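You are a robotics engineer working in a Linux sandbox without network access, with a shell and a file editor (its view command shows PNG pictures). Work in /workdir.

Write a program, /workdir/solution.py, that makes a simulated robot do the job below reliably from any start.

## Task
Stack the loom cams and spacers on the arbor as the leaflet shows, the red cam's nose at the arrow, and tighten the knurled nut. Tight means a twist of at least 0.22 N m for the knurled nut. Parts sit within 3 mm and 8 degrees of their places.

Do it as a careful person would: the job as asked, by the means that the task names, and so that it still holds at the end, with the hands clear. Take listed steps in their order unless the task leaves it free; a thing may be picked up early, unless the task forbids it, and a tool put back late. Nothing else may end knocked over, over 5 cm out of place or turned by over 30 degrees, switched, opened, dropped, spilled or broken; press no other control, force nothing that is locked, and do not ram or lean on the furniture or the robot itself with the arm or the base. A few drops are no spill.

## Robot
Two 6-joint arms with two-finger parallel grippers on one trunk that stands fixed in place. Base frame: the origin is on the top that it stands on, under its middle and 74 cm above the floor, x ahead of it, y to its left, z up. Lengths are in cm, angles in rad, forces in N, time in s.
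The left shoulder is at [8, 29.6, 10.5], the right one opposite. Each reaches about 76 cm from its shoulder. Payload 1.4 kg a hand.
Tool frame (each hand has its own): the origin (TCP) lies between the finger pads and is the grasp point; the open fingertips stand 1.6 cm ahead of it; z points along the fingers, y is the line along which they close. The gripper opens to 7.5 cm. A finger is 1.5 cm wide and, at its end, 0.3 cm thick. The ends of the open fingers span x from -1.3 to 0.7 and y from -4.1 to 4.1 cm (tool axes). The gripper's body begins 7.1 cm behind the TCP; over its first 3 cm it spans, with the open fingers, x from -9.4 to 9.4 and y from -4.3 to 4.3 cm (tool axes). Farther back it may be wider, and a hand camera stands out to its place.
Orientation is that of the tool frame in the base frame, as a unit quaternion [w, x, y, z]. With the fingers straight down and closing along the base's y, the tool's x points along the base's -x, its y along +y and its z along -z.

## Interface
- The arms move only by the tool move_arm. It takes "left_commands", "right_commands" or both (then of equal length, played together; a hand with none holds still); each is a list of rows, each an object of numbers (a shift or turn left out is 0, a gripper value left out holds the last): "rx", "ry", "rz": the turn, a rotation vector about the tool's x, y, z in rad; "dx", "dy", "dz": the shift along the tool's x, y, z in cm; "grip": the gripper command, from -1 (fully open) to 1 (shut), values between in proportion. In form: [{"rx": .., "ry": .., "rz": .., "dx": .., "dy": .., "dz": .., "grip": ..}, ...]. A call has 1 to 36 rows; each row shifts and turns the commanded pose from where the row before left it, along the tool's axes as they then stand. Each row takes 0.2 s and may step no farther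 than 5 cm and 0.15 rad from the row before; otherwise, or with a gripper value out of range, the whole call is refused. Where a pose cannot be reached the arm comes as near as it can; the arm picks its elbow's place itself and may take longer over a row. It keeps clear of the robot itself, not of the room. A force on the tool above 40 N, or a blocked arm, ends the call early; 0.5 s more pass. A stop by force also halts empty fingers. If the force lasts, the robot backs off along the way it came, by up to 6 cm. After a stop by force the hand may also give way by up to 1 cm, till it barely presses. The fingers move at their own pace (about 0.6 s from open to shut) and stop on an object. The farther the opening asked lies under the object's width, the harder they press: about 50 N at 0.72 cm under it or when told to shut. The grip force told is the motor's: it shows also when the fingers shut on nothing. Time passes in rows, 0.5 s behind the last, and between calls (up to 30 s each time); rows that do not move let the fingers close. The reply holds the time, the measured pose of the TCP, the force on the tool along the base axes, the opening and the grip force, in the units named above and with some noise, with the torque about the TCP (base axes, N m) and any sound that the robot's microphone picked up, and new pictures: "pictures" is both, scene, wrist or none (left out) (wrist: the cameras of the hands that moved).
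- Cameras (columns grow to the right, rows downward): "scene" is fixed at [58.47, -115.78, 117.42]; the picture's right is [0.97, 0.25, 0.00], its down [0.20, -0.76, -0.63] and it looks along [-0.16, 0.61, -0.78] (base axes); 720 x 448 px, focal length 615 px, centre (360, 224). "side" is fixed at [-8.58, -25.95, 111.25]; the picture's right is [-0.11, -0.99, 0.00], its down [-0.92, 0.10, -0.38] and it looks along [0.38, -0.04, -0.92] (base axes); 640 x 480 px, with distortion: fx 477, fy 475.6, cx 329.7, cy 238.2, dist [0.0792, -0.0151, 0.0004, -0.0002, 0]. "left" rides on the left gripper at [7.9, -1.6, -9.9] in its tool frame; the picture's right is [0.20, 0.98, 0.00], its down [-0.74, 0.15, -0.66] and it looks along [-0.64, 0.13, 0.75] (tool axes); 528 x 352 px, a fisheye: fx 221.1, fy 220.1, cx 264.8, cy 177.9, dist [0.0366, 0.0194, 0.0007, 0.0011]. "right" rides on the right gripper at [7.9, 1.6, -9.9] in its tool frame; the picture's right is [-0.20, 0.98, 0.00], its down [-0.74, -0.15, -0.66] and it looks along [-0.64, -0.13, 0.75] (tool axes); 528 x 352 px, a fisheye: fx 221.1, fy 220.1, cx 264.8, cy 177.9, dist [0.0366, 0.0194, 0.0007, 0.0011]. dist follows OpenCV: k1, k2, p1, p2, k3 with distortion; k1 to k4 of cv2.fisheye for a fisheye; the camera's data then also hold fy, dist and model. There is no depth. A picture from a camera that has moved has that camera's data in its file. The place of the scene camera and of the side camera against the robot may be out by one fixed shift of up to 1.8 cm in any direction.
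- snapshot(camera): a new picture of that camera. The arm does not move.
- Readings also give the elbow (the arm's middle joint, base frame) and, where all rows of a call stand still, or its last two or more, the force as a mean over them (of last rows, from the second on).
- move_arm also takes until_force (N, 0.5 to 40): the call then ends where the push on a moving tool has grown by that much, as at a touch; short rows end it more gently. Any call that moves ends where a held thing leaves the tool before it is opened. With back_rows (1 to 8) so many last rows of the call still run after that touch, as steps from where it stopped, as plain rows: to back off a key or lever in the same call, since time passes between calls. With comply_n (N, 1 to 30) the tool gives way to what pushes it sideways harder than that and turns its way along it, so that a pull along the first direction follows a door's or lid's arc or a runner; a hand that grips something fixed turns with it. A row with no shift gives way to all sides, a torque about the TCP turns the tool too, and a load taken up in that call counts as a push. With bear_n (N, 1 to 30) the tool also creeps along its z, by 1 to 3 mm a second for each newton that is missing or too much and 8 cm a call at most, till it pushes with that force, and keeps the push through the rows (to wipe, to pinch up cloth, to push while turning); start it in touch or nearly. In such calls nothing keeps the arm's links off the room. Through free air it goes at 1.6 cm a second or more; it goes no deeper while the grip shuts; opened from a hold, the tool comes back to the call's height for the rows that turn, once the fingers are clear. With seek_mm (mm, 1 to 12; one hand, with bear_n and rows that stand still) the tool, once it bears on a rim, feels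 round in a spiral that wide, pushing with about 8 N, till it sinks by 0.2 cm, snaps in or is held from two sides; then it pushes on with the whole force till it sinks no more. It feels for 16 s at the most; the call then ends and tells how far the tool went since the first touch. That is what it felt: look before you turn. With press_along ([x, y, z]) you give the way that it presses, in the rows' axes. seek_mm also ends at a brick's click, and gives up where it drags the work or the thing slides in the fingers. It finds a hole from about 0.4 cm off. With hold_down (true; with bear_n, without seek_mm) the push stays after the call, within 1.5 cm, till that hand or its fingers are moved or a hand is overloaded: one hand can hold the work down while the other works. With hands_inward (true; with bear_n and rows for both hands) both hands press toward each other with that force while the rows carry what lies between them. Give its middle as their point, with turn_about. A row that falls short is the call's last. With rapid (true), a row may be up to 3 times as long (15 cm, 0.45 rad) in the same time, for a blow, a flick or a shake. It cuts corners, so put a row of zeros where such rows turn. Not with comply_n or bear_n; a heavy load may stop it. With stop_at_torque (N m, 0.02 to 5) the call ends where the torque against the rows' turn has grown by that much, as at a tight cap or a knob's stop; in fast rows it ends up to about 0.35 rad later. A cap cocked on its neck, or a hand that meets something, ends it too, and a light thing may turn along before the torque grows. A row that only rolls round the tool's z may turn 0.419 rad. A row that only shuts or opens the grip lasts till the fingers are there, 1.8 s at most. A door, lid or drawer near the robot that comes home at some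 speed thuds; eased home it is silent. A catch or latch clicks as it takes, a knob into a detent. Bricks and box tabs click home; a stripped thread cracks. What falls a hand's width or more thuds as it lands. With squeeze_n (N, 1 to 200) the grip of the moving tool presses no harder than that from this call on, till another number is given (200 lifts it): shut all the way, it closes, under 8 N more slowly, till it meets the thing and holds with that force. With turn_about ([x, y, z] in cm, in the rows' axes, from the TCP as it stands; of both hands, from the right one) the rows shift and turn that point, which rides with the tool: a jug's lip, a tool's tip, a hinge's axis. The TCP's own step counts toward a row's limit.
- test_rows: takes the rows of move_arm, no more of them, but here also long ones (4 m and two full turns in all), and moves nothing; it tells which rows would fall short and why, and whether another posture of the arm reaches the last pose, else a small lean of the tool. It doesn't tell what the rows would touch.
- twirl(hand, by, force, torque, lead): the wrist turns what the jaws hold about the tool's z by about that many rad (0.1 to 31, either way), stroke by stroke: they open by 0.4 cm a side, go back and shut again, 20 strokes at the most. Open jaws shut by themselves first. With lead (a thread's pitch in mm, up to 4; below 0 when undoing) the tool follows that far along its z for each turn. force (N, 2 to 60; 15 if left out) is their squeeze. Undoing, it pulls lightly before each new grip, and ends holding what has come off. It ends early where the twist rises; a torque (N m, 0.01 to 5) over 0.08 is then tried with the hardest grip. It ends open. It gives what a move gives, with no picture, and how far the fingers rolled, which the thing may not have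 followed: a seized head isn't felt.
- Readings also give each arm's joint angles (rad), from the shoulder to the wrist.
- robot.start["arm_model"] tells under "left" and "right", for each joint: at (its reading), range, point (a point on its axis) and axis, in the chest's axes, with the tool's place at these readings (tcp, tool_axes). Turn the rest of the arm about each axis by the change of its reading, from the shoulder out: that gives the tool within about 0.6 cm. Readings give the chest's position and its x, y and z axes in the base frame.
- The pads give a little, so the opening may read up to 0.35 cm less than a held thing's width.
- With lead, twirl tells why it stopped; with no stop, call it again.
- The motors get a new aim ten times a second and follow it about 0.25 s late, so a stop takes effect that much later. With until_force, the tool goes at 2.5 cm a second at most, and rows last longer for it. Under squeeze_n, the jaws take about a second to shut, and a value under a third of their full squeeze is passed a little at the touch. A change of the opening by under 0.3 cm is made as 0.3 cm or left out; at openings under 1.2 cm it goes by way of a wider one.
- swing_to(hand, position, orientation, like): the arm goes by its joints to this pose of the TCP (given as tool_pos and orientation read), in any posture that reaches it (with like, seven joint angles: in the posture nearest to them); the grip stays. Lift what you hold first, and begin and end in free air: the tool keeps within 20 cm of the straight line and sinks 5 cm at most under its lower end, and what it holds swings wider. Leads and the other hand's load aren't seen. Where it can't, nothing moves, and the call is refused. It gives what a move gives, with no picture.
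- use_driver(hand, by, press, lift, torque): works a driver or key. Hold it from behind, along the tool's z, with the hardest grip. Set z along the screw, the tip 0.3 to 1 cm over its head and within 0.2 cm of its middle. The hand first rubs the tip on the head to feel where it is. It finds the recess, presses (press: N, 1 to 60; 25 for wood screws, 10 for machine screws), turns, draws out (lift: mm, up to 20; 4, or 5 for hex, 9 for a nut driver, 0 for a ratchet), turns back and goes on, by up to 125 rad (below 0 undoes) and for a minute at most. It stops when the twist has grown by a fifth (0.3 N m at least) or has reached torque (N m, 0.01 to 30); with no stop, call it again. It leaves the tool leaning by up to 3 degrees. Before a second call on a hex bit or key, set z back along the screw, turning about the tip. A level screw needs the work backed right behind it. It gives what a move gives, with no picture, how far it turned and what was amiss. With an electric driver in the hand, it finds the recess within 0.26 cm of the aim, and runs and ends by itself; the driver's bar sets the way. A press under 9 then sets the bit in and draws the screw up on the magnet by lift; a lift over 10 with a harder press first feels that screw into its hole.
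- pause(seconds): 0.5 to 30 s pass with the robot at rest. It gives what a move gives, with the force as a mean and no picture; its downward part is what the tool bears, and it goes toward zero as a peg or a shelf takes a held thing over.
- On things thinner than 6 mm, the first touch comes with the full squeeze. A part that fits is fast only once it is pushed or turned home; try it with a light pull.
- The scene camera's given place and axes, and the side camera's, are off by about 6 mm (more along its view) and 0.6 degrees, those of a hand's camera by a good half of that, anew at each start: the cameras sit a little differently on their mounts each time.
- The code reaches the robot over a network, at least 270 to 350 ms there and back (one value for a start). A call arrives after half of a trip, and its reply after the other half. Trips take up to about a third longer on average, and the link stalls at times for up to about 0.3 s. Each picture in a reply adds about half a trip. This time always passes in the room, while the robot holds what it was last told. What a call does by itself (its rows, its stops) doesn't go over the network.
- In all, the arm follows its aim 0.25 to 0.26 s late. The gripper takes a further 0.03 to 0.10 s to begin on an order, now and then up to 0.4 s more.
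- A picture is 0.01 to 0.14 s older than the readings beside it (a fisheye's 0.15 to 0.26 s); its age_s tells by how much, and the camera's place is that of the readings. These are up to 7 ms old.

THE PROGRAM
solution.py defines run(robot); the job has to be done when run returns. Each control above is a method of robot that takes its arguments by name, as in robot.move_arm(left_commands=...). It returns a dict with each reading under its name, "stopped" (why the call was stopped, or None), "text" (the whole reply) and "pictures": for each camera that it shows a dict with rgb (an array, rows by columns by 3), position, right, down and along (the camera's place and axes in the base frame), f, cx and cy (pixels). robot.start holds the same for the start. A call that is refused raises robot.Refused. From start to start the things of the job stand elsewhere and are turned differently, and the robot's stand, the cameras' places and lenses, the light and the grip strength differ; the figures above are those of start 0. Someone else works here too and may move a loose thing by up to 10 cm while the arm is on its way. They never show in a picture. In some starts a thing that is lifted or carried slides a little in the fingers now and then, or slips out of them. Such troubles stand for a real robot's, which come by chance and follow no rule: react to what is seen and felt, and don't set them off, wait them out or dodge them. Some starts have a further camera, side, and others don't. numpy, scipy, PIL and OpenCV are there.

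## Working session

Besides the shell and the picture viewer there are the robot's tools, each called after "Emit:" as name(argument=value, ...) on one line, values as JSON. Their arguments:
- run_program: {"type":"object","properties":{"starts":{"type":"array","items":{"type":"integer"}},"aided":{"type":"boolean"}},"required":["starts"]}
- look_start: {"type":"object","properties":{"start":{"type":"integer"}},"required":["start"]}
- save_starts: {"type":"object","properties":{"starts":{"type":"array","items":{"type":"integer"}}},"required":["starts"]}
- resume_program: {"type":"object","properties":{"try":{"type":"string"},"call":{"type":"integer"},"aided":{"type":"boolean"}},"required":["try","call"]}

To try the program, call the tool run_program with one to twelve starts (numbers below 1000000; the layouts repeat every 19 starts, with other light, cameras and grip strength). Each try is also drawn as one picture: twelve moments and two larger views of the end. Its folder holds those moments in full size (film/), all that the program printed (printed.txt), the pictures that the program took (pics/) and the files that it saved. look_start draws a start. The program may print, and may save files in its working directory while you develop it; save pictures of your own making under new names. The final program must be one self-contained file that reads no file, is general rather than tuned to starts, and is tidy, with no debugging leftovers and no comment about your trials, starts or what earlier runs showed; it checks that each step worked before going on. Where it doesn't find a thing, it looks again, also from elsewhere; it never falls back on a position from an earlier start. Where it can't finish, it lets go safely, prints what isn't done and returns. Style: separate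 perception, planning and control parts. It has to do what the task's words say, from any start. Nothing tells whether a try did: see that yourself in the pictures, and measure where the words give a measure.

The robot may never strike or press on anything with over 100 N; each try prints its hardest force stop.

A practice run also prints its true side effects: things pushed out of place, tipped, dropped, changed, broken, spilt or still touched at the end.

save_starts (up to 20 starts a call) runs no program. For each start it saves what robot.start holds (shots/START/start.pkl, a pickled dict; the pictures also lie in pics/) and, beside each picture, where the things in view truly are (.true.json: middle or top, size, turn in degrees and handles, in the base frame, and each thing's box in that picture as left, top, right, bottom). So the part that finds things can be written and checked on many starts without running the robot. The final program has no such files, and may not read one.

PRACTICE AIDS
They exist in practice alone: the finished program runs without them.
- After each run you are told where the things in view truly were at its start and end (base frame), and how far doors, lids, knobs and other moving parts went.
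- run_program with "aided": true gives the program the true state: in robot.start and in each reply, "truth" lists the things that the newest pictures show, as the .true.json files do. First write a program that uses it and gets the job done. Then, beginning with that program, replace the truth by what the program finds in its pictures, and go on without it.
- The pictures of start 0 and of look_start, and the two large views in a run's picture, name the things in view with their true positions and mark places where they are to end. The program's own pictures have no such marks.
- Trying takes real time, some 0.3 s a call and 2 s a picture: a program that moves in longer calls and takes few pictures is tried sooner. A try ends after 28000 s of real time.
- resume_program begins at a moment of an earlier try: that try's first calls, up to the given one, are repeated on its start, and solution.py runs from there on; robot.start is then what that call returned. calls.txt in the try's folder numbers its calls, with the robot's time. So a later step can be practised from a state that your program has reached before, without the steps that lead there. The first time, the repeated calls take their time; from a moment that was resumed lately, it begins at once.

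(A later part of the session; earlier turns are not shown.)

```bash
cd /workdir; cat dev/src/c_kin.py dev/src/d_plan.py
```

```text
# ======================================================================================================================
# PLANNING
# ======================================================================================================================

class Kinematics:
    """Closed-form model of one arm.

    Its six angles are: the arm's bearing, the upper arm's lean, the bend of the elbow, the bend of the wrist, the
    wrist's side lean and the tool's roll.  They differ from the joint readings only by sign and offset.
    """
    JOINTS = [0, 1, 3, 4, 5, 6]

    def __init__(self, start, hand):
        model, chest = start["arm_model"][hand], np.array(start["chest position"])
        points, axes = np.array(model["point"])[self.JOINTS] + chest, np.array(model["axis"])[self.JOINTS]
        tool = make_pose(Rotation.from_matrix(np.array(model["tool_axes"]).T).as_matrix(), model["tcp"] + chest)
        wrist = points[5] + axes[5] * ((points[4] - points[5]) @ axes[5])
        self.side = 1 if hand == "left" else -1
        self.base = np.r_[points[0, :2], points[1, 2]]
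        self.shoulder_offset = length(points[1] - self.base)
        self.links = length(np.diff([points[1], points[2], points[3], wrist], axis=0))
        self.wrist_in_tool = transform(inverse(tool), wrist)
        reference = self.angles(tool)
        self.signs = np.sign((self.jacobian(reference)[3:].T * axes).sum(1))
        self.offsets = reference - self.signs * np.array(model["at"])[self.JOINTS]
        self.limits = np.sort(self.offsets + self.signs * np.array(model["range"])[self.JOINTS].T, axis=0)

    def from_readings(self, readings):
        return self.offsets + self.signs * np.array(readings)[self.JOINTS]

    def skeleton(self, angles):
        """Shoulder, elbow, wrist bend and wrist centre, and the tool's pose."""
        angles = np.asarray(angles, float)
        out, leans = bearing(angles[..., :1]), np.cumsum(angles[..., 1:4], -1)[..., None]
        links = self.links[:, None] * (np.sin(leans) * out + np.cos(leans) * (0, 0, 1))
        points = self.base + np.cumsum(np.concatenate([self.shoulder_offset * out, links], -2), -2)
        rotation = turn(2, angles[..., 0]) @ turn(1, leans[..., 2, 0]) @ turn(0, angles[..., 4]) @ turn(2, angles[..., 5])
        return points, make_pose(rotation, points[..., 3, :] - rotation @ self.wrist_in_tool)

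    def tool(self, angles):
        return self.skeleton(angles)[1]

    def angles(self, tool):
        """The elbow-up angles for tool poses; NaN where the arm is too short."""
        wrist = tool[..., :3, :3] @ self.wrist_in_tool + tool[..., :3, 3] - self.base
        azimuth = np.arctan2(wrist[..., 1], wrist[..., 0])
        local = turn(2, -azimuth) @ tool[..., :3, :3]
        lean = np.arctan2(local[..., 0, 2], local[..., 2, 2]) % (2 * np.pi)
        upper, fore, hand = self.links
        out = length(wrist[..., :2]) - self.shoulder_offset - hand * np.sin(lean)
        up = wrist[..., 2] - hand * np.cos(lean)
        with np.errstate(invalid="ignore"):
            elbow = np.arccos((out ** 2 + up ** 2 - upper ** 2 - fore ** 2) / (2 * upper * fore))
        shoulder = np.arctan2(out, up) - np.arctan2(fore * np.sin(elbow), upper + fore * np.cos(elbow))
        return np.stack([azimuth, shoulder, elbow, lean - shoulder - elbow, -np.arcsin(local[..., 1, 2]),
                         np.arctan2(local[..., 1, 0], local[..., 1, 1])], -1)

    def jacobian(self, angles):
        """The tool's twist (rows) for a change of each angle (columns)."""
        angles = np.asarray(angles, float)[..., None, :]
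        return np.swapaxes(twist_between(self.tool(angles), self.tool(angles + 1e-4 * np.eye(6))), -1, -2) / 1e-4

    def leeway(self, angles):
        """How far the nearest joint is from its end; negative out of reach."""
        room = np.minimum(angles - self.limits[0], self.limits[1] - angles)
        room[..., 2] = np.minimum(room[..., 2], (angles[..., 2] - 0.12) / 2)
        return np.nan_to_num(room, nan=-1.0).min(-1)


class ArmModel:
    """One arm as it really stands, for given readings of its angles: its calibration and the room that it takes."""
    FINGER = np.array([(0.35, 1.3, 0.3), (-0.3, 1.2, 0.3), (0.3, 0.3, 0.45), (-0.9, 0.2, 0.45), (0.2, -1.4, 0.7),
                       (-0.8, -1.4, 0.7), (-1.8, -1.5, 0.7), (0.1, -3.6, 1.1), (-1.5, -3.6, 1.1), (-3.0, -3.7, 1.1),
                       (-0.3, -6.2, 1.6), (-3, -6.4, 1.6), (-5.6, -7.2, 1.6), (-8, -7.2, 1.6)])
    PALM = np.array([(x, y, -8.6, 1.6) for x in (-7.9, -4.6, -1.3) for y in (-3, 0, 3)]
                    + [(-4.5, 0, -12, 3.2), (-4.5, 0, -16, 3.6)])
    CAMERA = np.array([(8.5, -1.7, -10.6, 1.8), (5.5, -1.3, -11.7, 0.9), (3, -0.9, -12.5, 0.9), (0.5, -0.5, -13.3, 0.9)])
    MIDDLE = np.array([0, 0.3, 1.5, 1.3, 0, 0])

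    def __init__(self, start, hand):
        self.hand, self.nominal = hand, Kinematics(start, hand)
        self.mount = inverse(read_pose(start, hand)) @ View.told_pose(start["pictures"][hand])
        self.errors = np.zeros((4, 6))  # each joint's lasting offset, passing offset and gain, and the tool's twist
        self.foot = Solid(prism(arc(5.4, centre=self.nominal.base[:2], pieces=16), 7))
        self.barred = [Solid(prism(arc(8.4, centre=self.nominal.base[:2] * (1, side), pieces=16), 12)) for side in (1, -1)]
        self.refusals = []  # angles at which the robot would not go on, for fear of its own body

    def true_angles(self, angles, errors):
        return angles + errors[..., 0, :] + errors[..., 1, :] + errors[..., 2, :] * (angles - self.MIDDLE)

    def tool(self, angles, errors=None):
        errors = self.errors if errors is None else errors
        return self.nominal.tool(self.true_angles(angles, errors)) @ displaced(np.eye(4), errors[..., 3, :])

    def angles(self, tool):
        lasting, passing, gain, twist = self.errors
        true = self.nominal.angles(tool @ inverse(displaced(np.eye(4), twist)))
        return self.MIDDLE + (true - lasting - passing - self.MIDDLE) / (1 + gain)

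    def hand_spheres(self, opening):
        x, z, radius = self.FINGER.T
        fingers = [np.c_[x, side * (opening / 2 + 0.9 * radius), z, radius] for side in (1, -1)]
        return np.vstack(fingers + [self.PALM, self.CAMERA * (1, self.nominal.side, 1, 1)])

    def joints(self, angles):
        """Shoulder, elbow, wrist bend, wrist centre, and the motor that stands out from the wrist."""
        points = self.nominal.skeleton(self.true_angles(angles, self.errors))[0]
        outward = np.cross(points[..., 3, :] - points[..., 2, :], bearing(angles[..., 0] + np.pi / 2))
        return np.concatenate([points, points[..., 3:, :] + 0.62 * outward[..., None, :]], -2)

    def solids(self, angles, opening):
        """The arm as an obstacle for the other one, and as the cameras see it."""
        shoulder, elbow, bend, wrist, motor = self.joints(angles)
        finger = np.array([(-0.6, 0, 1.3), (0.7, 0, 1.6), (0.7, 0.3, 1.6), (-0.6, 0.3, 1.3), (-5.6, 0, -6), (1.3, 0, -6),
                           (1.3, 2, -5.6), (-5.6, 2, -6)]) + (0, opening / 2, 0)
        hand = [finger, finger * (1, -1, 1), prism(rectangle(-9.6, 0.6, -5.5, 5.5, -10.2), 3.9),
                rod((-4.4, 0, -11), (-4.4, 0, -17), 3.4), rod((-1, 0, -13.6), (8.2, -1.7 * self.nominal.side, -10.6), 1.6)]
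        links = [rod(shoulder, elbow, 4.3), rod(elbow, bend, 5.5), rod(bend, motor, 4.2)]
        return [self.foot] + [Solid(corners) for corners in links + [transform(self.tool(angles), part) for part in hand]]

    def clearance(self, angles, spheres, obstacles):
        """For rows of angles: how near (up to 5 cm) the arm and the spheres on its tool come to obstacles or to it."""
        joints = self.joints(angles)
        shoulder, elbow = joints[:, :1], joints[:, 1:2]
        on_tool = transform(self.tool(angles), spheres[:, :3])
        along = np.clip(((on_tool - shoulder) * (elbow - shoulder)).sum(-1) / self.nominal.links[0] ** 2, 0, 1)
        own = np.min([length(on_tool - shoulder - along[..., None] * (elbow - shoulder)) - 4.5]
                     + [solid.distance(on_tool) for solid in self.barred], 0)
        nearest = np.minimum((own - spheres[:, 3]).min(1), 5)
        on_arm = [joints[:, i] + share * (joints[:, i + 1] - joints[:, i]) for i in (0, 1) for share in (0.4, 0.6, 0.8, 1)]
        centres = np.concatenate([on_tool, np.stack(on_arm + [joints[:, 4]], 1)], 1)
        radii = np.r_[spheres[:, 3], [4.5] * 8, 3.8]
        low, high = (centres - radii[:, None]).min(1) - 5, (centres + radii[:, None]).max(1) + 5
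        for solid in obstacles:
            near = ((low < solid.high) & (high > solid.low)).all(1)
            nearest[near] = np.minimum(nearest[near], (solid.distance(centres[near]) - radii).min(1))
        return nearest

    def refusal_costs(self, angles):
        return sum(4 * np.exp(-(length((angles - refused) * JOINT_SWEEP) / 12) ** 2) for refused in self.refusals)


class Calibration:
    """A Kalman filter for the plate's place and the errors of both arms, fed by the hands' pictures of the plate."""
    ARM_SPREADS = np.array([np.array([1.0, 1.5, 1.5, 2.3, 1.8, 1.8]) * DEG, [0.2 * DEG] * 6, [0.012] * 6,
                            [0.3, 0.3, 0.3, 0.01, 0.01, 0.01]])

    def __init__(self, world, models):
        self.world, self.models, self.last_angles = world, models, {}
        self.covariance = doubts(1.5, 1.5, 1.5 * DEG, *np.tile(self.ARM_SPREADS.ravel(), 2))

    @staticmethod
    def states(model):
        return 3 + 24 * HANDS.index(model.hand) + np.arange(24)

    def forget(self, model, angles):
        """The passing offsets fade as the arm moves."""
        way = length((angles - self.last_angles.get(model.hand, angles)) * JOINT_SWEEP)
        kept, passing = 0.8 * np.exp(-way / 15), self.states(model)[6:12]
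        self.last_angles[model.hand] = angles
        model.errors[1] *= kept
        self.covariance[passing] *= kept
        self.covariance[:, passing] *= kept
        self.covariance[passing, passing] += (1 - kept ** 2) * self.ARM_SPREADS[1] ** 2

    def slopes(self, model, angles):
        """How the plate would seem to move, as a twist in its own axes, for a change of each state."""
        plate, nudged = self.world.plate, model.errors + 1e-4 * np.eye(24).reshape(24, 4, 6)
        seeming = inverse(plate) @ model.tool(angles) @ inverse(model.tool(angles, nudged)) @ plate
        slopes = np.zeros((6, len(self.covariance)))
        slopes[[0, 1, 5], [0, 1, 2]] = 1
        slopes[:, self.states(model)] = twist_between(np.eye(4), seeming).T / 1e-4
        return slopes

    def update(self, model, angles, view):
        """Learns from a picture taken at these angles; tells whether it showed the plate."""
        world, slopes = self.world, self.slopes(model, angles)
        if length(view.eye - world.plate[:3, 3]) > 55:
            return False
        doubt = slopes @ self.covariance @ slopes.T
        spread = np.sqrt(doubt[0, 0] + doubt[1, 1])
        fit = fit_outline(view.behind(world.arbor(0.25)[2:]), PLATE_OUTLINE, world.plate, doubt,
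                          (0.3 + 1.5 * min(spread, 0.7)) * view.pixels_per_cm(world.plate[:3, 3]))
        if fit.in_sight > 0.2 and fit.support < 0.75:
            fit = find_plate(view) or fit
        if fit.in_sight < 0.2 or fit.support < 0.5:
            return False
        view = view.behind(World(fit.pose, stack=world.stack).arbor(0.25)[2:])
        fit = fit_outline(view, PLATE_OUTLINE + ARBOR_OUTLINE, world.plate, doubt, 4, fit.pose)
        if fit.support < 0.7:
            return False
        gain = self.covariance @ slopes.T @ np.linalg.inv(doubt)
        change = gain @ twist_between(np.eye(4), inverse(world.plate) @ fit.pose)
        self.covariance -= gain @ (doubt - fit.covariance) @ gain.T
        world.move(world.plate @ flat_pose(*change[:3]) @ inverse(world.plate))
        for each in self.models:
            each.errors += change[self.states(each)].reshape(4, 6)
        return True


def part_solid(kind, pose, inset=0.0):
    return Solid(transform(pose, prism(rim(kind, inset, inset)[::2], kind.height - 2 * inset)))


@dataclass
class World:
    """What is known of the bench."""
    plate: np.ndarray = None
    leaflet: np.ndarray = None
    parts: list = field(default_factory=list)
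    stack: list = field(default_factory=list)

    TABLE = Solid(prism(rectangle(-150, 150, -150, 150, -50), 50))
    MAST = [Solid(prism(arc(5.3, centre=(0.5, 0), pieces=16), 4.6)), Solid(prism(arc(3.9, centre=(0.3, 0), pieces=12), 10)),
            Solid(rod((0.5, 0, 10), (-15.5, 0, 55), 2.6)), Solid(rod((-15.5, 0, 55), (-15.5, 0, 90), 2.6))]

    def move(self, correction):
        self.plate = correction @ self.plate
        self.leaflet = None if self.leaflet is None else correction @ self.leaflet
        for part in self.parts:
            part.pose = correction @ part.pose

    def note(self, found, view):
        """Takes in the parts that a view showed, and forgets those that a hand's camera should have shown."""
        def in_plain_sight(part):
            ray = view.eye - part.pose[:3, 3]
            return (view.on_hand and length(ray) < min(CLOSE_RANGE, 1.7 * ray[2])
                    and view.sees(transform(part.pose, arc(1.5, part.kind.height, pieces=6))).all())

        self.parts = [part for part in self.parts if not in_plain_sight(part)]
        for new in found:
            rivals = [old for old in self.parts if old.overlaps(new) or old.kind is new.kind and gap(old.pose, new.pose) < 3.2]
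            if all(new.trust > old.trust for old in rivals):
                self.parts = [old for old in self.parts if old not in rivals] + [new]

    def likeliest(self, kind, near=None):
        """The part of this kind to go for; with near, only one that was clearly seen there from close by."""
        parts = [part for part in self.parts if part.kind is kind]
        if near is not None:
            parts = [part for part in parts if part.seen_closely and part.certainty > 0.35 and gap(part.pose, near) < 5]
        return max(parts, key=lambda part: min(part.certainty, 0.5) - gap(part.pose, self.plate) / 500, default=None)

    def leaflet_solid(self):
        """The leaflet, or all the room in which it may stand as long as it is not found."""
        width, depth = LEAFLET_HALF
        ridge = rectangle(-width, width, LEAFLET_HEIGHT * np.tan(LEAFLET_LEAN) - depth, depth, LEAFLET_HEIGHT)
        wedge = np.vstack([rectangle(-width, width, -depth, depth), ridge])
        places = [self.leaflet] if self.leaflet is not None else [self.plate @ flat_pose(x, 26) for x in (-16, 16)]
        return Solid(np.vstack([transform(place, wedge) for place in places]))

    def obstacles(self, without=None):
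        """All that stands on the table, with the wall and the room over the benches to either side."""
        if self.plate is None:
            return list(self.MAST)
        x, y = PLATE_HALF
        boxes = (prism(rectangle(-x, x, -y, y), PLATE_TOP + 0.2), prism(rectangle(-150, 150, 44, 60), 40),
< truncated 95 characters >7))
        loose = [part_solid(part.kind, part.pose) for part in self.parts if part is not without and part.certainty > 0.35]
        return self.MAST + [Solid(transform(self.plate, box)) for box in boxes] + [self.leaflet_solid()] + self.arbor() + loose

    def arbor(self, inset=0.0):
        """Flange, hub, shank, stud and what is stacked on them, each made smaller all round by the inset."""
        if self.plate is None:
            return []
        half = SHANK_HALF - inset
        pieces = (prism(arc(2.7, PLATE_TOP, pieces=12), 0.6), prism(arc(1.7, 2, pieces=12), HUB_TOP - 2),
                  prism(rectangle(-half, half, -half, half, HUB_TOP), SHANK_TOP - HUB_TOP - 2 * inset),
                  prism(arc(0.5 - inset, SHANK_TOP - 1, pieces=8), STUD_TOP - SHANK_TOP + 1 - 2 * inset))
        return ([Solid(transform(self.plate, corners)) for corners in pieces]
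                + [part_solid(kind, self.place(step), inset / 2) for step, kind in enumerate(self.stack)])

    def place(self, step, z=None):
        """The pose of a step's part on the arbor: seated, or with its underside at the given height."""
        seat = HUB_TOP + sum(kind.height for kind, _ in STEPS[:step])
        return self.plate @ flat_pose(0, 0, STEPS[step][1], seat if z is None else z)

    def resting_height(self, point):
        """The height of what a part would lie on there; NaN off the bench, under the leaflet and at the arbor."""
        x, y, _ = transform(inverse(self.plate), point)
        under_leaflet = self.leaflet is not None and (abs(transform(inverse(self.leaflet), point)[:2]) < LEAFLET_HALF).all()
        if abs(x) > 62 or not -33 < y < 45 or under_leaflet or np.hypot(x, y) < 3.5:
            return np.nan
        return PLATE_TOP if abs(x) < PLATE_HALF[0] and abs(y) < PLATE_HALF[1] else 0.0


LEEWAY = 0.045  # what a joint keeps in hand for its play
JOINT_SWEEP = np.array([40, 35, 30, 22, 18, 12])  # about how far the hand moves for a rad of each joint


def hand_down(yaw, pitch):
    """Fingers down with the camera behind the bearing yaw, then pitched: above zero the camera rises."""
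    return turn(2, yaw) @ np.diag([-1.0, 1, -1]) @ turn(1, pitch)


def leaned(model, poses, tool_in_pose, most):
    """Angles for the tool at poses @ tool_in_pose, and by how much each pose has to lean for the wrist to get there."""
    leans = np.linspace(0, most, 9)
    sideways = np.cross(poses[..., :3, 3] - model.nominal.base, (0, 0, 1))
    turns = np.multiply.outer(leans, sideways / length(sideways)[..., None])
    angles = model.angles(displaced(poses, np.concatenate([0 * turns, turns], -1)) @ tool_in_pose)
    leeway = model.nominal.leeway(angles)
    best = np.minimum(leeway, LEEWAY).argmax(0)
    return np.take_along_axis(angles, best[None, ..., None], 0)[0], leans[best]


def part_spheres(kind, in_tool):
    """Spheres round a held part, in the tool's frame."""
    radius = kind.height / 2 + 0.1
    centres = rim(kind, kind.height / 2, radius - 0.1)[::4]
    return np.c_[transform(in_tool, centres), np.full(len(centres), radius)]


def plan_path(model, start, goal, spheres, obstacles, rng, margin=2.0):
    """Corners of a path in joint space that keeps the margin, save near ends that are closer than that themselves."""
    end_rooms = model.clearance(np.array([start, goal]), spheres, obstacles)
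    if not end_rooms[1] > 0:
        raise Trouble(f"there is no room for the {model.hand} arm where it should go")

    def clear(angles):
        needed = [room - 0.15 + 0.15 * length((angles - end) * JOINT_SWEEP) for room, end in zip(end_rooms, (start, goal))]
        return model.clearance(angles, spheres, obstacles) > np.minimum(np.minimum(*needed), margin)

    def joined(a, b):
        return clear(np.linspace(a, b, 2 + int(length((b - a) * JOINT_SWEEP) / 1.0))).all()

    if joined(start, goal):
        return np.array([start, goal])
    exits = model.angles(np.array([shifted(model.tool(end), step) for end in (start, goal)
                                   for step in rng.normal(0, 3, (25, 3)) + (0, 0, 4)]))
    for scatter in (0.25, 0.45, 0.8):
        share = rng.uniform(-0.1, 1.1, (600, 1)).clip(0, 1)
        nodes = start + share * (goal - start) + scatter * rng.normal(0, (0.7, 1, 1, 1, 0.3, 1), (600, 6))
        nodes = np.vstack([exits, nodes])
        nodes = nodes[model.nominal.leeway(nodes) > LEEWAY]
        nodes = np.vstack([start, goal, nodes[clear(nodes)][:130]])
        costs, tested = length((nodes[:, None] - nodes) * JOINT_SWEEP) + 6, set()
        for _ in range(500):
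            before, route = dijkstra(costs, indices=1, return_predecessors=True)[1], [0]
            if before[0] < 0:
                break
            while route[-1] != 1:
                route.append(before[route[-1]])
            for a, b in zip(route, route[1:]):
                if (a, b) not in tested and not joined(nodes[a], nodes[b]):
                    costs[a, b] = costs[b, a] = np.inf
                    break
                tested.add((a, b))
            else:
                return nodes[route]
    raise Trouble(f"there is no free way for the {model.hand} arm")


def plan_look(model, now, target, distance, spheres, obstacles, rng):
    """A cost and angles at which a hand's camera has a free, steep view of the target; None if there are none."""
    count = 1500
    rotations = hand_down(rng.uniform(-np.pi, np.pi, count), rng.uniform(-50, 25, count) * DEG)
    aside, stretch = rng.uniform(12, 26, count) * DEG, rng.uniform(1, 1.5, count)
    sight = np.c_[-np.sin(aside), np.full(count, 0.1 * model.nominal.side), np.cos(aside)]
    in_tool = model.mount[:3, 3] + sight * (distance * stretch)[:, None]
    tools = make_pose(rotations, target - np.einsum("nij,nj->ni", rotations, in_tool))
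    angles, eyes = model.angles(tools), (tools @ model.mount)[:, :3, 3]
    slant = np.arccos((eyes - target)[:, 2] / length(eyes - target))
    costs = 4 * slant ** 2 + 2 * (stretch - 1) + length((angles - now) * JOINT_SWEEP) / 60 + model.refusal_costs(angles)
    usable = np.flatnonzero(model.nominal.leeway(angles) > 2 * LEEWAY)
    usable = usable[model.clearance(angles[usable], spheres, obstacles) > 2.5]
    spots = target + arc(2.0, pieces=6)
    for i in usable[np.argsort(costs[usable])]:
        if not any(solid.hides(eyes[i], spots, 0).any() for solid in obstacles if solid.distance(spots).min() > 0):
            return costs[i], angles[i]
    return None


def drawn_in(model, azimuths):
    """Angles at which the hand stands near the arm's foot, well above the table."""
    positions = model.nominal.base * (1, 1, 0) + 25 * bearing(azimuths) + (0, 0, 22)
    return model.nominal.angles(make_pose(hand_down(azimuths, -25 * DEG), positions))


def plan_rest(model, now, spheres, obstacles, plate):
    """Angles at which an arm stands drawn in and turned away from the plate."""
    azimuths = np.arange(-100, 101, 10) * DEG
    angles = drawn_in(model, azimuths)
    costs = abs(azimuths - now[0]) - np.minimum(gap(model.tool(angles), plate), 45) / 3
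    return angles[(costs - 5 * model.clearance(angles, spheres, obstacles)).argmin()]


@dataclass
class Grasp:
    """A way to take a part: the arm, the tool's pose in the part's frame, and how far the fingers open."""
    model: ArmModel
    pose: np.ndarray
    opening: float


class GraspPlanner:
    """Chooses how to take a step's part so that it can go on the arbor, if need be by way of another spot."""
    PITCHES = np.array([0, 12, -12, 24, -24, -33, -42]) * DEG
    READY = 4.5  # how far above a grasp the fingers begin their descent
    DETOUR = 4.0  # the cost of setting a part down and taking it anew

    def __init__(self, world, step, obstacles):
        """obstacles lists, for each arm's model, all that is in its way but the table and the part itself."""
        self.world, self.step, self.kind, self.obstacles = world, step, STEPS[step][0], obstacles
        yaws = np.add.outer((0, 180), (0, -16, 16)).ravel() if self.kind.is_cam else np.arange(0, 360, 15)
        self.yaws, self.pitches = (grid.ravel() for grid in np.meshgrid(yaws * DEG, self.PITCHES))
        rotations = hand_down(self.yaws, self.pitches)
        lowest = (rotations @ np.array([(0.7, 0, FINGERTIP), (-0.6, 0, FINGERTIP - 0.2)]).T)[:, 2].min(1)
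        self.poses = make_pose(rotations, -(rotations @ (0.05, 0, 0.85)) * (1, 1, 0) + np.outer(0.15 - lowest, (0, 0, 1)))
        self.arbor_costs = {model: self.costs_at_arbor(model, self.poses) for model in obstacles}
        if not self.kind.is_cam:
            self.arbor_costs = {model: np.repeat(costs.reshape(-1, len(yaws)).min(1), len(yaws))
                                for model, costs in self.arbor_costs.items()}

    @staticmethod
    def posture_costs(model, angles):
        """Fine work is hard near a joint's end and with the elbow nearly straight."""
        leeway = model.nominal.leeway(angles)
        costs = np.clip(1 - leeway / 0.25, 0, 1) ** 2 + (np.clip(60 * DEG - angles[:, 2], 0, 1) / (20 * DEG)) ** 2
        return np.where(leeway > LEEWAY - 0.01, costs + model.refusal_costs(angles), np.inf)

    def room(self, model, angles, opening, wanted):
        room = np.zeros(len(angles))
        room[wanted] = model.clearance(angles[wanted], model.hand_spheres(opening), self.obstacles[model])
        return room

    def costs_at_arbor(self, model, poses):
        """The cost of putting the part on the arbor with the tool at each of these poses in its frame."""
        world, pitches = self.world, np.arcsin(poses[:, 2, 0])
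        costs = (pitches / np.where(pitches < 0, 12 * DEG, 20 * DEG)) ** 2
        if self.kind is NUT:
            costs[abs(pitches) > 5 * DEG] = np.inf
        for z in (STUD_TOP + 2, STUD_TOP + 0.4, SHANK_TOP):
            angles, leans = leaned(model, np.tile(world.place(self.step, z), (len(poses), 1, 1)), poses, lean_allowed(z))
            costs += (leans / lean_allowed(z)) ** 2 + self.posture_costs(model, angles) / 3
        angles = model.angles(world.place(self.step) @ poses)
        costs += self.posture_costs(model, angles) / 3
        return costs + 0.7 * (self.room(model, angles, FULL_OPENING, np.isfinite(costs)) < 0.1)

    def costs_on_table(self, model, part_pose, wanted):
        """For each wanted grasp, the cost of using it on the part lying at this pose, and the opening to use."""
        tools, width = part_pose @ self.poses, 2 * self.kind.radius
        low, high = model.angles(tools), model.angles(raised(tools, self.READY))
        costs = (self.pitches / (22 * DEG)) ** 2 + self.posture_costs(model, low) + self.posture_costs(model, high) / 2
        wanted = wanted & np.isfinite(costs)
        rooms = [np.minimum(self.room(model, low, width + spare, wanted), self.room(model, high, width + spare, wanted) - 0.4)
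                 for spare in (2.0, 1.0)]
        wide, narrow = (np.where(room > 0.15, 3 * np.clip(1 - room / 1.8, 0, 1) ** 2, np.inf) for room in rooms)
        return costs + np.minimum(wide, narrow + 0.8), width + np.where(wide < narrow + 0.8, 2.0, 1.0)

    def direct(self, part_pose):
        """The cost of the best grasp that takes the part from this pose to the arbor, and that grasp."""
        options = []
        for model, at_arbor in self.arbor_costs.items():
            costs, openings = self.costs_on_table(model, part_pose, np.isfinite(at_arbor))
            i = (costs + at_arbor).argmin()
            options.append((costs[i] + at_arbor[i], Grasp(model, self.poses[i], openings[i])))
        return min(options, key=lambda option: option[0])

    def free_spots(self, rng, count):
        """Poses in which the part would lie free on the bench, not far from the arbor."""
        spots = self.world.plate @ make_pose(turn(2, rng.uniform(-np.pi, np.pi, 8 * count)),
                                             rng.uniform((-32, -26, 0), (32, 20, 0), (8 * count, 3)))
        outlines = transform(spots, rim(self.kind, 0.5))
        room = np.min([solid.distance(outlines).min(1) for solids in self.obstacles.values() for solid in solids], 0)
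        return spots[room > 2.5][:count]

    def choose(self, part_pose, rng):
        """A grasp (None if there is none), and the pose in which to set the part down on the way, if it has to be."""
        least, grasp = self.direct(part_pose)
        by_way_of = None
        if least > self.DETOUR + 1:
            taking = {model: self.costs_on_table(model, part_pose, True) for model in self.obstacles}
            for spot in self.free_spots(rng, 120):
                onward = self.DETOUR + self.direct(spot)[0] + gap(spot, part_pose) / 60
                for model, (costs, openings) in taking.items():
                    if onward + costs.min() < least:
                        costs = onward + costs + self.costs_on_table(model, spot, np.isfinite(costs))[0] / 2
                        i = costs.argmin()
                        if costs[i] < least:
                            least, grasp, by_way_of = costs[i], Grasp(model, self.poses[i], openings[i]), spot
        self.cost = least
        return grasp if np.isfinite(least) else None, by_way_of

    def plan_drag(self, part_pose):
        """For a part that lies too close to something: where shut fingers go on it, and the shift that frees it."""
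        solids, options = sum(self.obstacles.values(), []), []
        presses = raised(self.poses, self.kind.height - 0.15)
        for shift in np.vstack([distance * bearing(np.arange(0, 360, 20) * DEG) for distance in (4, 7)]):
            outlines = transform(part_pose, rim(self.kind, 0.5)) + np.linspace(0, shift, 8)[:, None]
            rooms = np.min([solid.distance(outlines).min(1) for solid in solids], 0)
            if rooms.min() < min(rooms[0], 0.5) - 0.05:
                continue
            taking = min(self.costs_on_table(model, shifted(part_pose, shift), True)[0].min() for model in self.obstacles)
            for model in self.obstacles:
                costs = taking + length(shift) / 3 - min(rooms[-1], 3) + (self.pitches / (15 * DEG)) ** 2
                for offset in ((0, 0, self.READY), (0, 0, 0), shift):
                    angles = model.angles(shifted(part_pose @ presses, offset))
                    costs = costs + self.posture_costs(model, angles)
                    costs = costs + np.where(self.room(model, angles, 0, np.isfinite(costs)) > 0.5, 0, np.inf)
                options.append((costs.min(), Grasp(model, presses[costs.argmin()], 0), shift))
        cost, press, shift = min(options, key=lambda option: option[0], default=(np.inf, None, None))
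        if not np.isfinite(cost):
            raise Trouble(f"no hand can get at the {self.kind.name} where it lies")
        return press, shift


def lean_allowed(z):
    """How far a part may lean with its underside at this height on or over the arbor."""
    return np.interp(z, (SHANK_TOP, STUD_TOP + 0.4, STUD_TOP + 2), (2 * DEG, 10 * DEG, 22 * DEG))
```

```bash
cd /workdir; cat dev/src/e_ctl.py dev/src/f_job.py
```

```text
# ======================================================================================================================
# CONTROL
# ======================================================================================================================

class Arm:
    """Drives one soft arm.

    Friction holds each joint anywhere within some play about its command.  The rows take up that play whenever a
    joint turns back, and what error is left is read and made good by further calls.
    """

    def __init__(self, robot, hand):
        self.robot, self.hand, self.model = robot, hand, ArmModel(robot.start, hand)
        self.play = np.array([0.006, 0.017, 0.013, 0.010, 0.012, 0.012])
        self.slack = np.zeros(6)  # where in its play each joint's command stands, from -1 to 1
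        self.load = None  # the held Part, with its pose in the tool's frame
        self.rest = None  # the angles at which it is out of the way
        self.read(robot.start)
        self.aim = self.angles

    def read(self, reply):
        self.angles = self.model.nominal.from_readings(reply[f"{self.hand}_joint angles"])
        self.opening, self.squeeze = reply[f"{self.hand}_gripper_width"], reply[f"{self.hand}_gripper_force"]
        self.torque = reply[f"{self.hand}_ft_torque"][2]
        return reply

    @property
    def tool(self):
        return self.model.tool(self.angles)

    def spheres(self):
        held = [part_spheres(self.load.kind, self.load.pose)] if self.load else []
        return np.vstack([self.model.hand_spheres(self.opening)] + held)

    def solids(self):
        return self.model.solids(self.angles, self.opening)

    def load_solids(self):
        return [part_solid(self.load.kind, self.tool @ self.load.pose)] if self.load else []

    def send(self, rows, **options):
        return self.read(self.robot.move_arm(**{f"{self.hand}_commands": rows}, **options))

    def rows(self, path):
        """The rows that lead from the aim through a path of angles, and the slack at their end."""
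        slack, commands = self.slack, [self.aim + self.play * self.slack]
        for before, angles in zip([self.aim, *path], path):
            slack = np.clip(slack + (angles - before) / 0.001, -1, 1)
            command = angles + self.play * slack
            step = twist_between(*self.model.nominal.tool([commands[-1], command]))
            count = 1 + int(max(length(step[:3]) / 4.5, length(step[3:]) / 0.14))
            commands += list(np.linspace(commands[-1], command, count + 1)[1:])
        poses = self.model.nominal.tool(commands)
        steps = twist_between(np.eye(4), inverse(poses[:-1]) @ poses[1:])
        return [dict(zip(("dx", "dy", "dz", "rx", "ry", "rz"), map(float, step))) for step in steps], slack

    def follow(self, path):
        """Plays a path of angles, one a row, and waits for the arm to come to rest."""
        rows, slack = self.rows([*path, path[-1]])
        for first in range(0, len(rows), 36):
            reply = self.send(rows[first:first + 36])
            if reply["stopped"] or "out of reach" in reply["text"]:
                self.aim, self.slack = self.angles, np.zeros(6)
                self.model.refusals += [] if reply["stopped"] else [self.angles]
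                raise Trouble(f"the {self.hand} arm stopped short: {reply['stopped'] or 'out of reach'}")
        self.aim, self.slack = path[-1], slack

    def swing(self, corners, pace=2.6):
        """The path from the aim by way of corners in joint space, easing into and out of each leg."""
        legs = []
        for a, b in zip([self.aim, *corners], corners):
            count = 1 + int(max(length((b - a) * JOINT_SWEEP) / pace, abs(b - a).sum() / 0.09) + 1.5 * min(1, abs(b - a).max() / 0.1))
            ramp = np.minimum(np.minimum(np.arange(count), np.arange(count)[::-1]) + 1, 2.5).cumsum()
            legs.append(a + np.outer(ramp / ramp[-1], b - a))
        return np.vstack(legs)

    def line(self, tool, pace=0.6):
        """The path from the aim straight to a pose of the tool."""
        start = self.model.tool(self.aim)
        twist = twist_between(start, tool)
        count = 1 + int(max(length(twist[:3]) / pace, length(twist[3:]) / 0.06))
        return self.within_reach(self.model.angles(displaced(start, np.outer(np.arange(1, count + 1) / count, twist))))

    def within_reach(self, angles):
        if np.isnan(angles).any() or self.model.nominal.leeway(angles).min() < -0.03:
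            raise Trouble(f"the {self.hand} arm cannot reach where it should")
        low, high = self.model.nominal.limits
        return np.clip(angles, low + 0.03, high - 0.03)

    def reach(self, tool, tolerance=0.15, calls=4, pace=0.6):
        """Goes straight to a pose in free air, and corrects till the readings agree with it."""
        goal = self.within_reach(self.model.angles(tool))
        for _ in range(calls):
            miss = twist_between(self.tool, self.model.tool(goal))
            if length(miss[:3]) < tolerance and length(miss[3:]) < tolerance / 6:
                return
            self.aim, before, slack = self.angles, self.angles, self.slack
            self.follow(self.line(self.model.tool(goal), pace))
            self.learn_play(goal - before, self.angles - before, self.slack - slack)

    def push(self, tool, pace=0.3):
        """Goes straight towards a pose where something may be in the way; returns by how much it stays above it."""
        self.follow(self.line(tool, pace))
        return self.tool[2, 3] - self.model.tool(self.aim)[2, 3]

    def learn_play(self, asked, made, slack_change):
        moved, turned_back = made * np.sign(asked) > 0.001, (abs(slack_change) > 1.5) & (abs(asked) < 0.08)
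        self.play = np.clip(self.play + 0.15 * turned_back * np.sign(asked) * (asked - made), 0.002, 0.03)
        self.slack = self.slack * np.where(~moved & (abs(asked) > 0.002), 0.75, 1)

    def set_opening(self, opening):
        self.send([{"grip": float(np.clip(1 - 2 * opening / FULL_OPENING, -1, 1))}, {"dx": 0.0}])

    def holds(self, kind):
        return -0.45 < self.opening - 2 * kind.radius < 0.3 and self.squeeze > 8


class Cell:
    """The two arms, the cameras and what they have shown of the bench."""

    def __init__(self, robot):
        self.robot, self.world, self.rng = robot, World(), np.random.default_rng(0)
        self.arms = [Arm(robot, hand) for hand in HANDS]
        self.calibration = Calibration(self.world, [arm.model for arm in self.arms])
        self.fixed_poses = {name: View.told_pose(picture) for name, picture in robot.start["pictures"].items()
                            if name not in HANDS}

    def arm(self, hand):
        return self.arms[HANDS.index(hand)]

    def other(self, arm):
        return self.arms[arm is self.arms[0]]

    def obstacles(self, arm):
        return [self.world.TABLE] + self.world.obstacles() + self.other(arm).solids()

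    def travel(self, arm, goal):
        """Moves an arm round all obstacles, with the other one out of the way."""
        if goal is not arm.rest:
            self.park(self.other(arm))
        corners = plan_path(arm.model, arm.angles, goal, arm.spheres(), self.obstacles(arm), self.rng)
        arm.aim = arm.angles
        arm.follow(arm.swing(corners[1:]))

    def park(self, arm):
        if arm.rest is not None and abs(arm.angles - arm.rest).max() > 0.1:
            self.travel(arm, arm.rest)

    def view(self, camera, picture=None):
        picture = picture or self.robot.snapshot(camera=camera)["pictures"][camera]
        occluders = self.world.MAST + [solid for arm in self.arms for solid in arm.solids()]
        if camera not in HANDS:
            return View(picture, self.fixed_poses[camera], occluders, (25, 0))
        arm = self.arm(camera)
        return View(picture, arm.tool @ arm.model.mount, occluders, arm.tool[:3, 3])

    def look(self, arm):
        """A new view of a hand's camera, and whether it showed the plate and so served the calibration."""
        self.calibration.forget(arm.model, arm.angles)
        view = self.view(arm.hand)
        if self.calibration.update(arm.model, arm.angles, view.behind(arm.load_solids())):
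            return self.view(arm.hand, view.lens), True
        return view, False

    def look_at(self, target, distance, arms, roll=None):
        """Brings the best placed of these arms to where its camera has a good view of the target."""
        plans = []
        for arm in arms:
            other, now = self.other(arm), arm.angles if roll is None else np.r_[arm.angles[:5], roll]
            obstacles = [self.world.TABLE] + self.world.obstacles() + other.model.solids(other.rest, FULL_OPENING)
            plan = plan_look(arm.model, now, target, distance, arm.spheres(), obstacles, self.rng)
            if plan:
                plans.append((plan[0] + length(target - arm.model.nominal.base) / 10, plan[1], arm))
        if not plans:
            return None
        _, angles, arm = min(plans, key=lambda plan: plan[0])
        self.travel(arm, angles)
        return arm

    def note_parts(self, view):
        world = self.world
        view = view.behind(world.arbor()[2:] + ([world.leaflet_solid()] if world.leaflet is not None else []))
        centre, half_size = (view.eye, CLOSE_RANGE - 4) if view.on_hand else (world.plate[:3, 3], 62)
        world.note(find_parts(view, centre, half_size, world.resting_height), view)

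    def overview(self):
        """Looks at the whole bench with the fixed cameras, with both arms out of the way."""
        for arm in self.arms:
            self.park(arm)
        views = [self.view(camera) for camera in self.fixed_poses]
        for camera, view in zip(self.fixed_poses, views):
            fit = fit_outline(view, PLATE_OUTLINE, self.world.plate, doubts(1.5, 1.5, 1e-3, 1e-4, 1e-4, 0.03), 12)
            if fit.support > 0.5 and fit.in_sight > 0.3:
                view.pose = self.fixed_poses[camera] = shifted(view.pose, (self.world.plate - fit.pose)[:3, 3])
        self.note_leaflet(views)
        for view in views:
            self.note_parts(view)

    def note_leaflet(self, views):
        pose, match = max((find_leaflet(view, self.world.plate @ flat_pose(0, 31), (22, 10, 16 * DEG)) for view in views),
                          key=lambda found: found[1])
        if match > 0.5:
            self.world.leaflet = pose

    def find_bench(self):
        """Finds the plate and the leaflet; if the plate is hidden, it lifts the arms and looks from elsewhere."""
        for azimuth in (None, 70 * DEG, 0, 35 * DEG, 100 * DEG):
            for arm in self.arms if azimuth is not None else ():
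                arm.reach(arm.model.tool(leaned(arm.model, raised(arm.tool, max(22 - arm.tool[2, 3], 0)), np.eye(4), 40 * DEG)[0]), 0.5)
                self.travel(arm, drawn_in(arm.model, azimuth * arm.model.nominal.side))
            views = [self.view(camera, self.robot.start["pictures"][camera] if azimuth is None else None)
                     for camera in (*self.fixed_poses, *HANDS)]
            fits = [fit for fit in map(find_plate, views) if fit and fit.support > 0.55 and fit.in_sight > 0.25]
            if fits:
                pose = max(fits, key=lambda fit: fit.support * fit.in_sight ** 0.5).pose
                self.world.plate = flat_pose(*pose[:2, 3], yaw_of(pose))
                self.note_leaflet(views[:len(self.fixed_poses)])
                return
        raise Trouble("no camera shows the base plate")

    def prepare(self):
        """Finds the bench's fixtures, calibrates both arms on the plate and maps the loose parts."""
        for arm in self.arms:
            view = self.view(arm.hand, self.robot.start["pictures"][arm.hand])
            view.occluders = []
            fit = fit_outline(view, FINGER_OUTLINE, arm.tool, doubts(0.3, 0.3, 0.3, 0.006, 0.006, 0.006), 12)
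            if fit.support > 0.4:
                arm.model.mount = inverse(fit.pose) @ view.pose
        self.find_bench()
        world = self.world
        for arm in self.arms:
            arm.rest = plan_rest(arm.model, arm.angles, arm.spheres(), world.obstacles(), world.plate)
        for arm in sorted(self.arms, key=lambda arm: -length(world.plate[:3, 3] - arm.model.nominal.base)):
            for roll in (0, -2.5, 2.5, 0):
                if self.look_at(world.plate[:3, 3] + (*self.rng.normal(0, 3, 2), 4), 24, [arm], roll):
                    self.look(arm)
        self.overview()

    def find(self, kind):
        """A part of this kind that a hand's camera has just seen from close by."""
        world = self.world
        places = [world.plate[:3, 3]] + [transform(world.plate, (x, y, 0)) for x in (0, 18, -18, 36, -36, 52, -52)
                                         for y in (14, -4, -22)]
        for place in (None, None, *places):
            for _ in range(4):
                part = world.likeliest(kind)
                if part is None:
                    break
                world.parts.remove(part)
                arm = self.look_at(part.pose[:3, 3] + (0, 0, 1), 17, self.arms)
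                if arm:
                    self.note_parts(self.look(arm)[0])
                    seen = world.likeliest(kind, near=part.pose)
                    if seen:
                        return seen
            if place is None:
                self.overview()
            elif arm := self.look_at(place, 24, self.arms):
                self.note_parts(self.look(arm)[0])
        raise Trouble(f"no {kind.name} is to be found")
```

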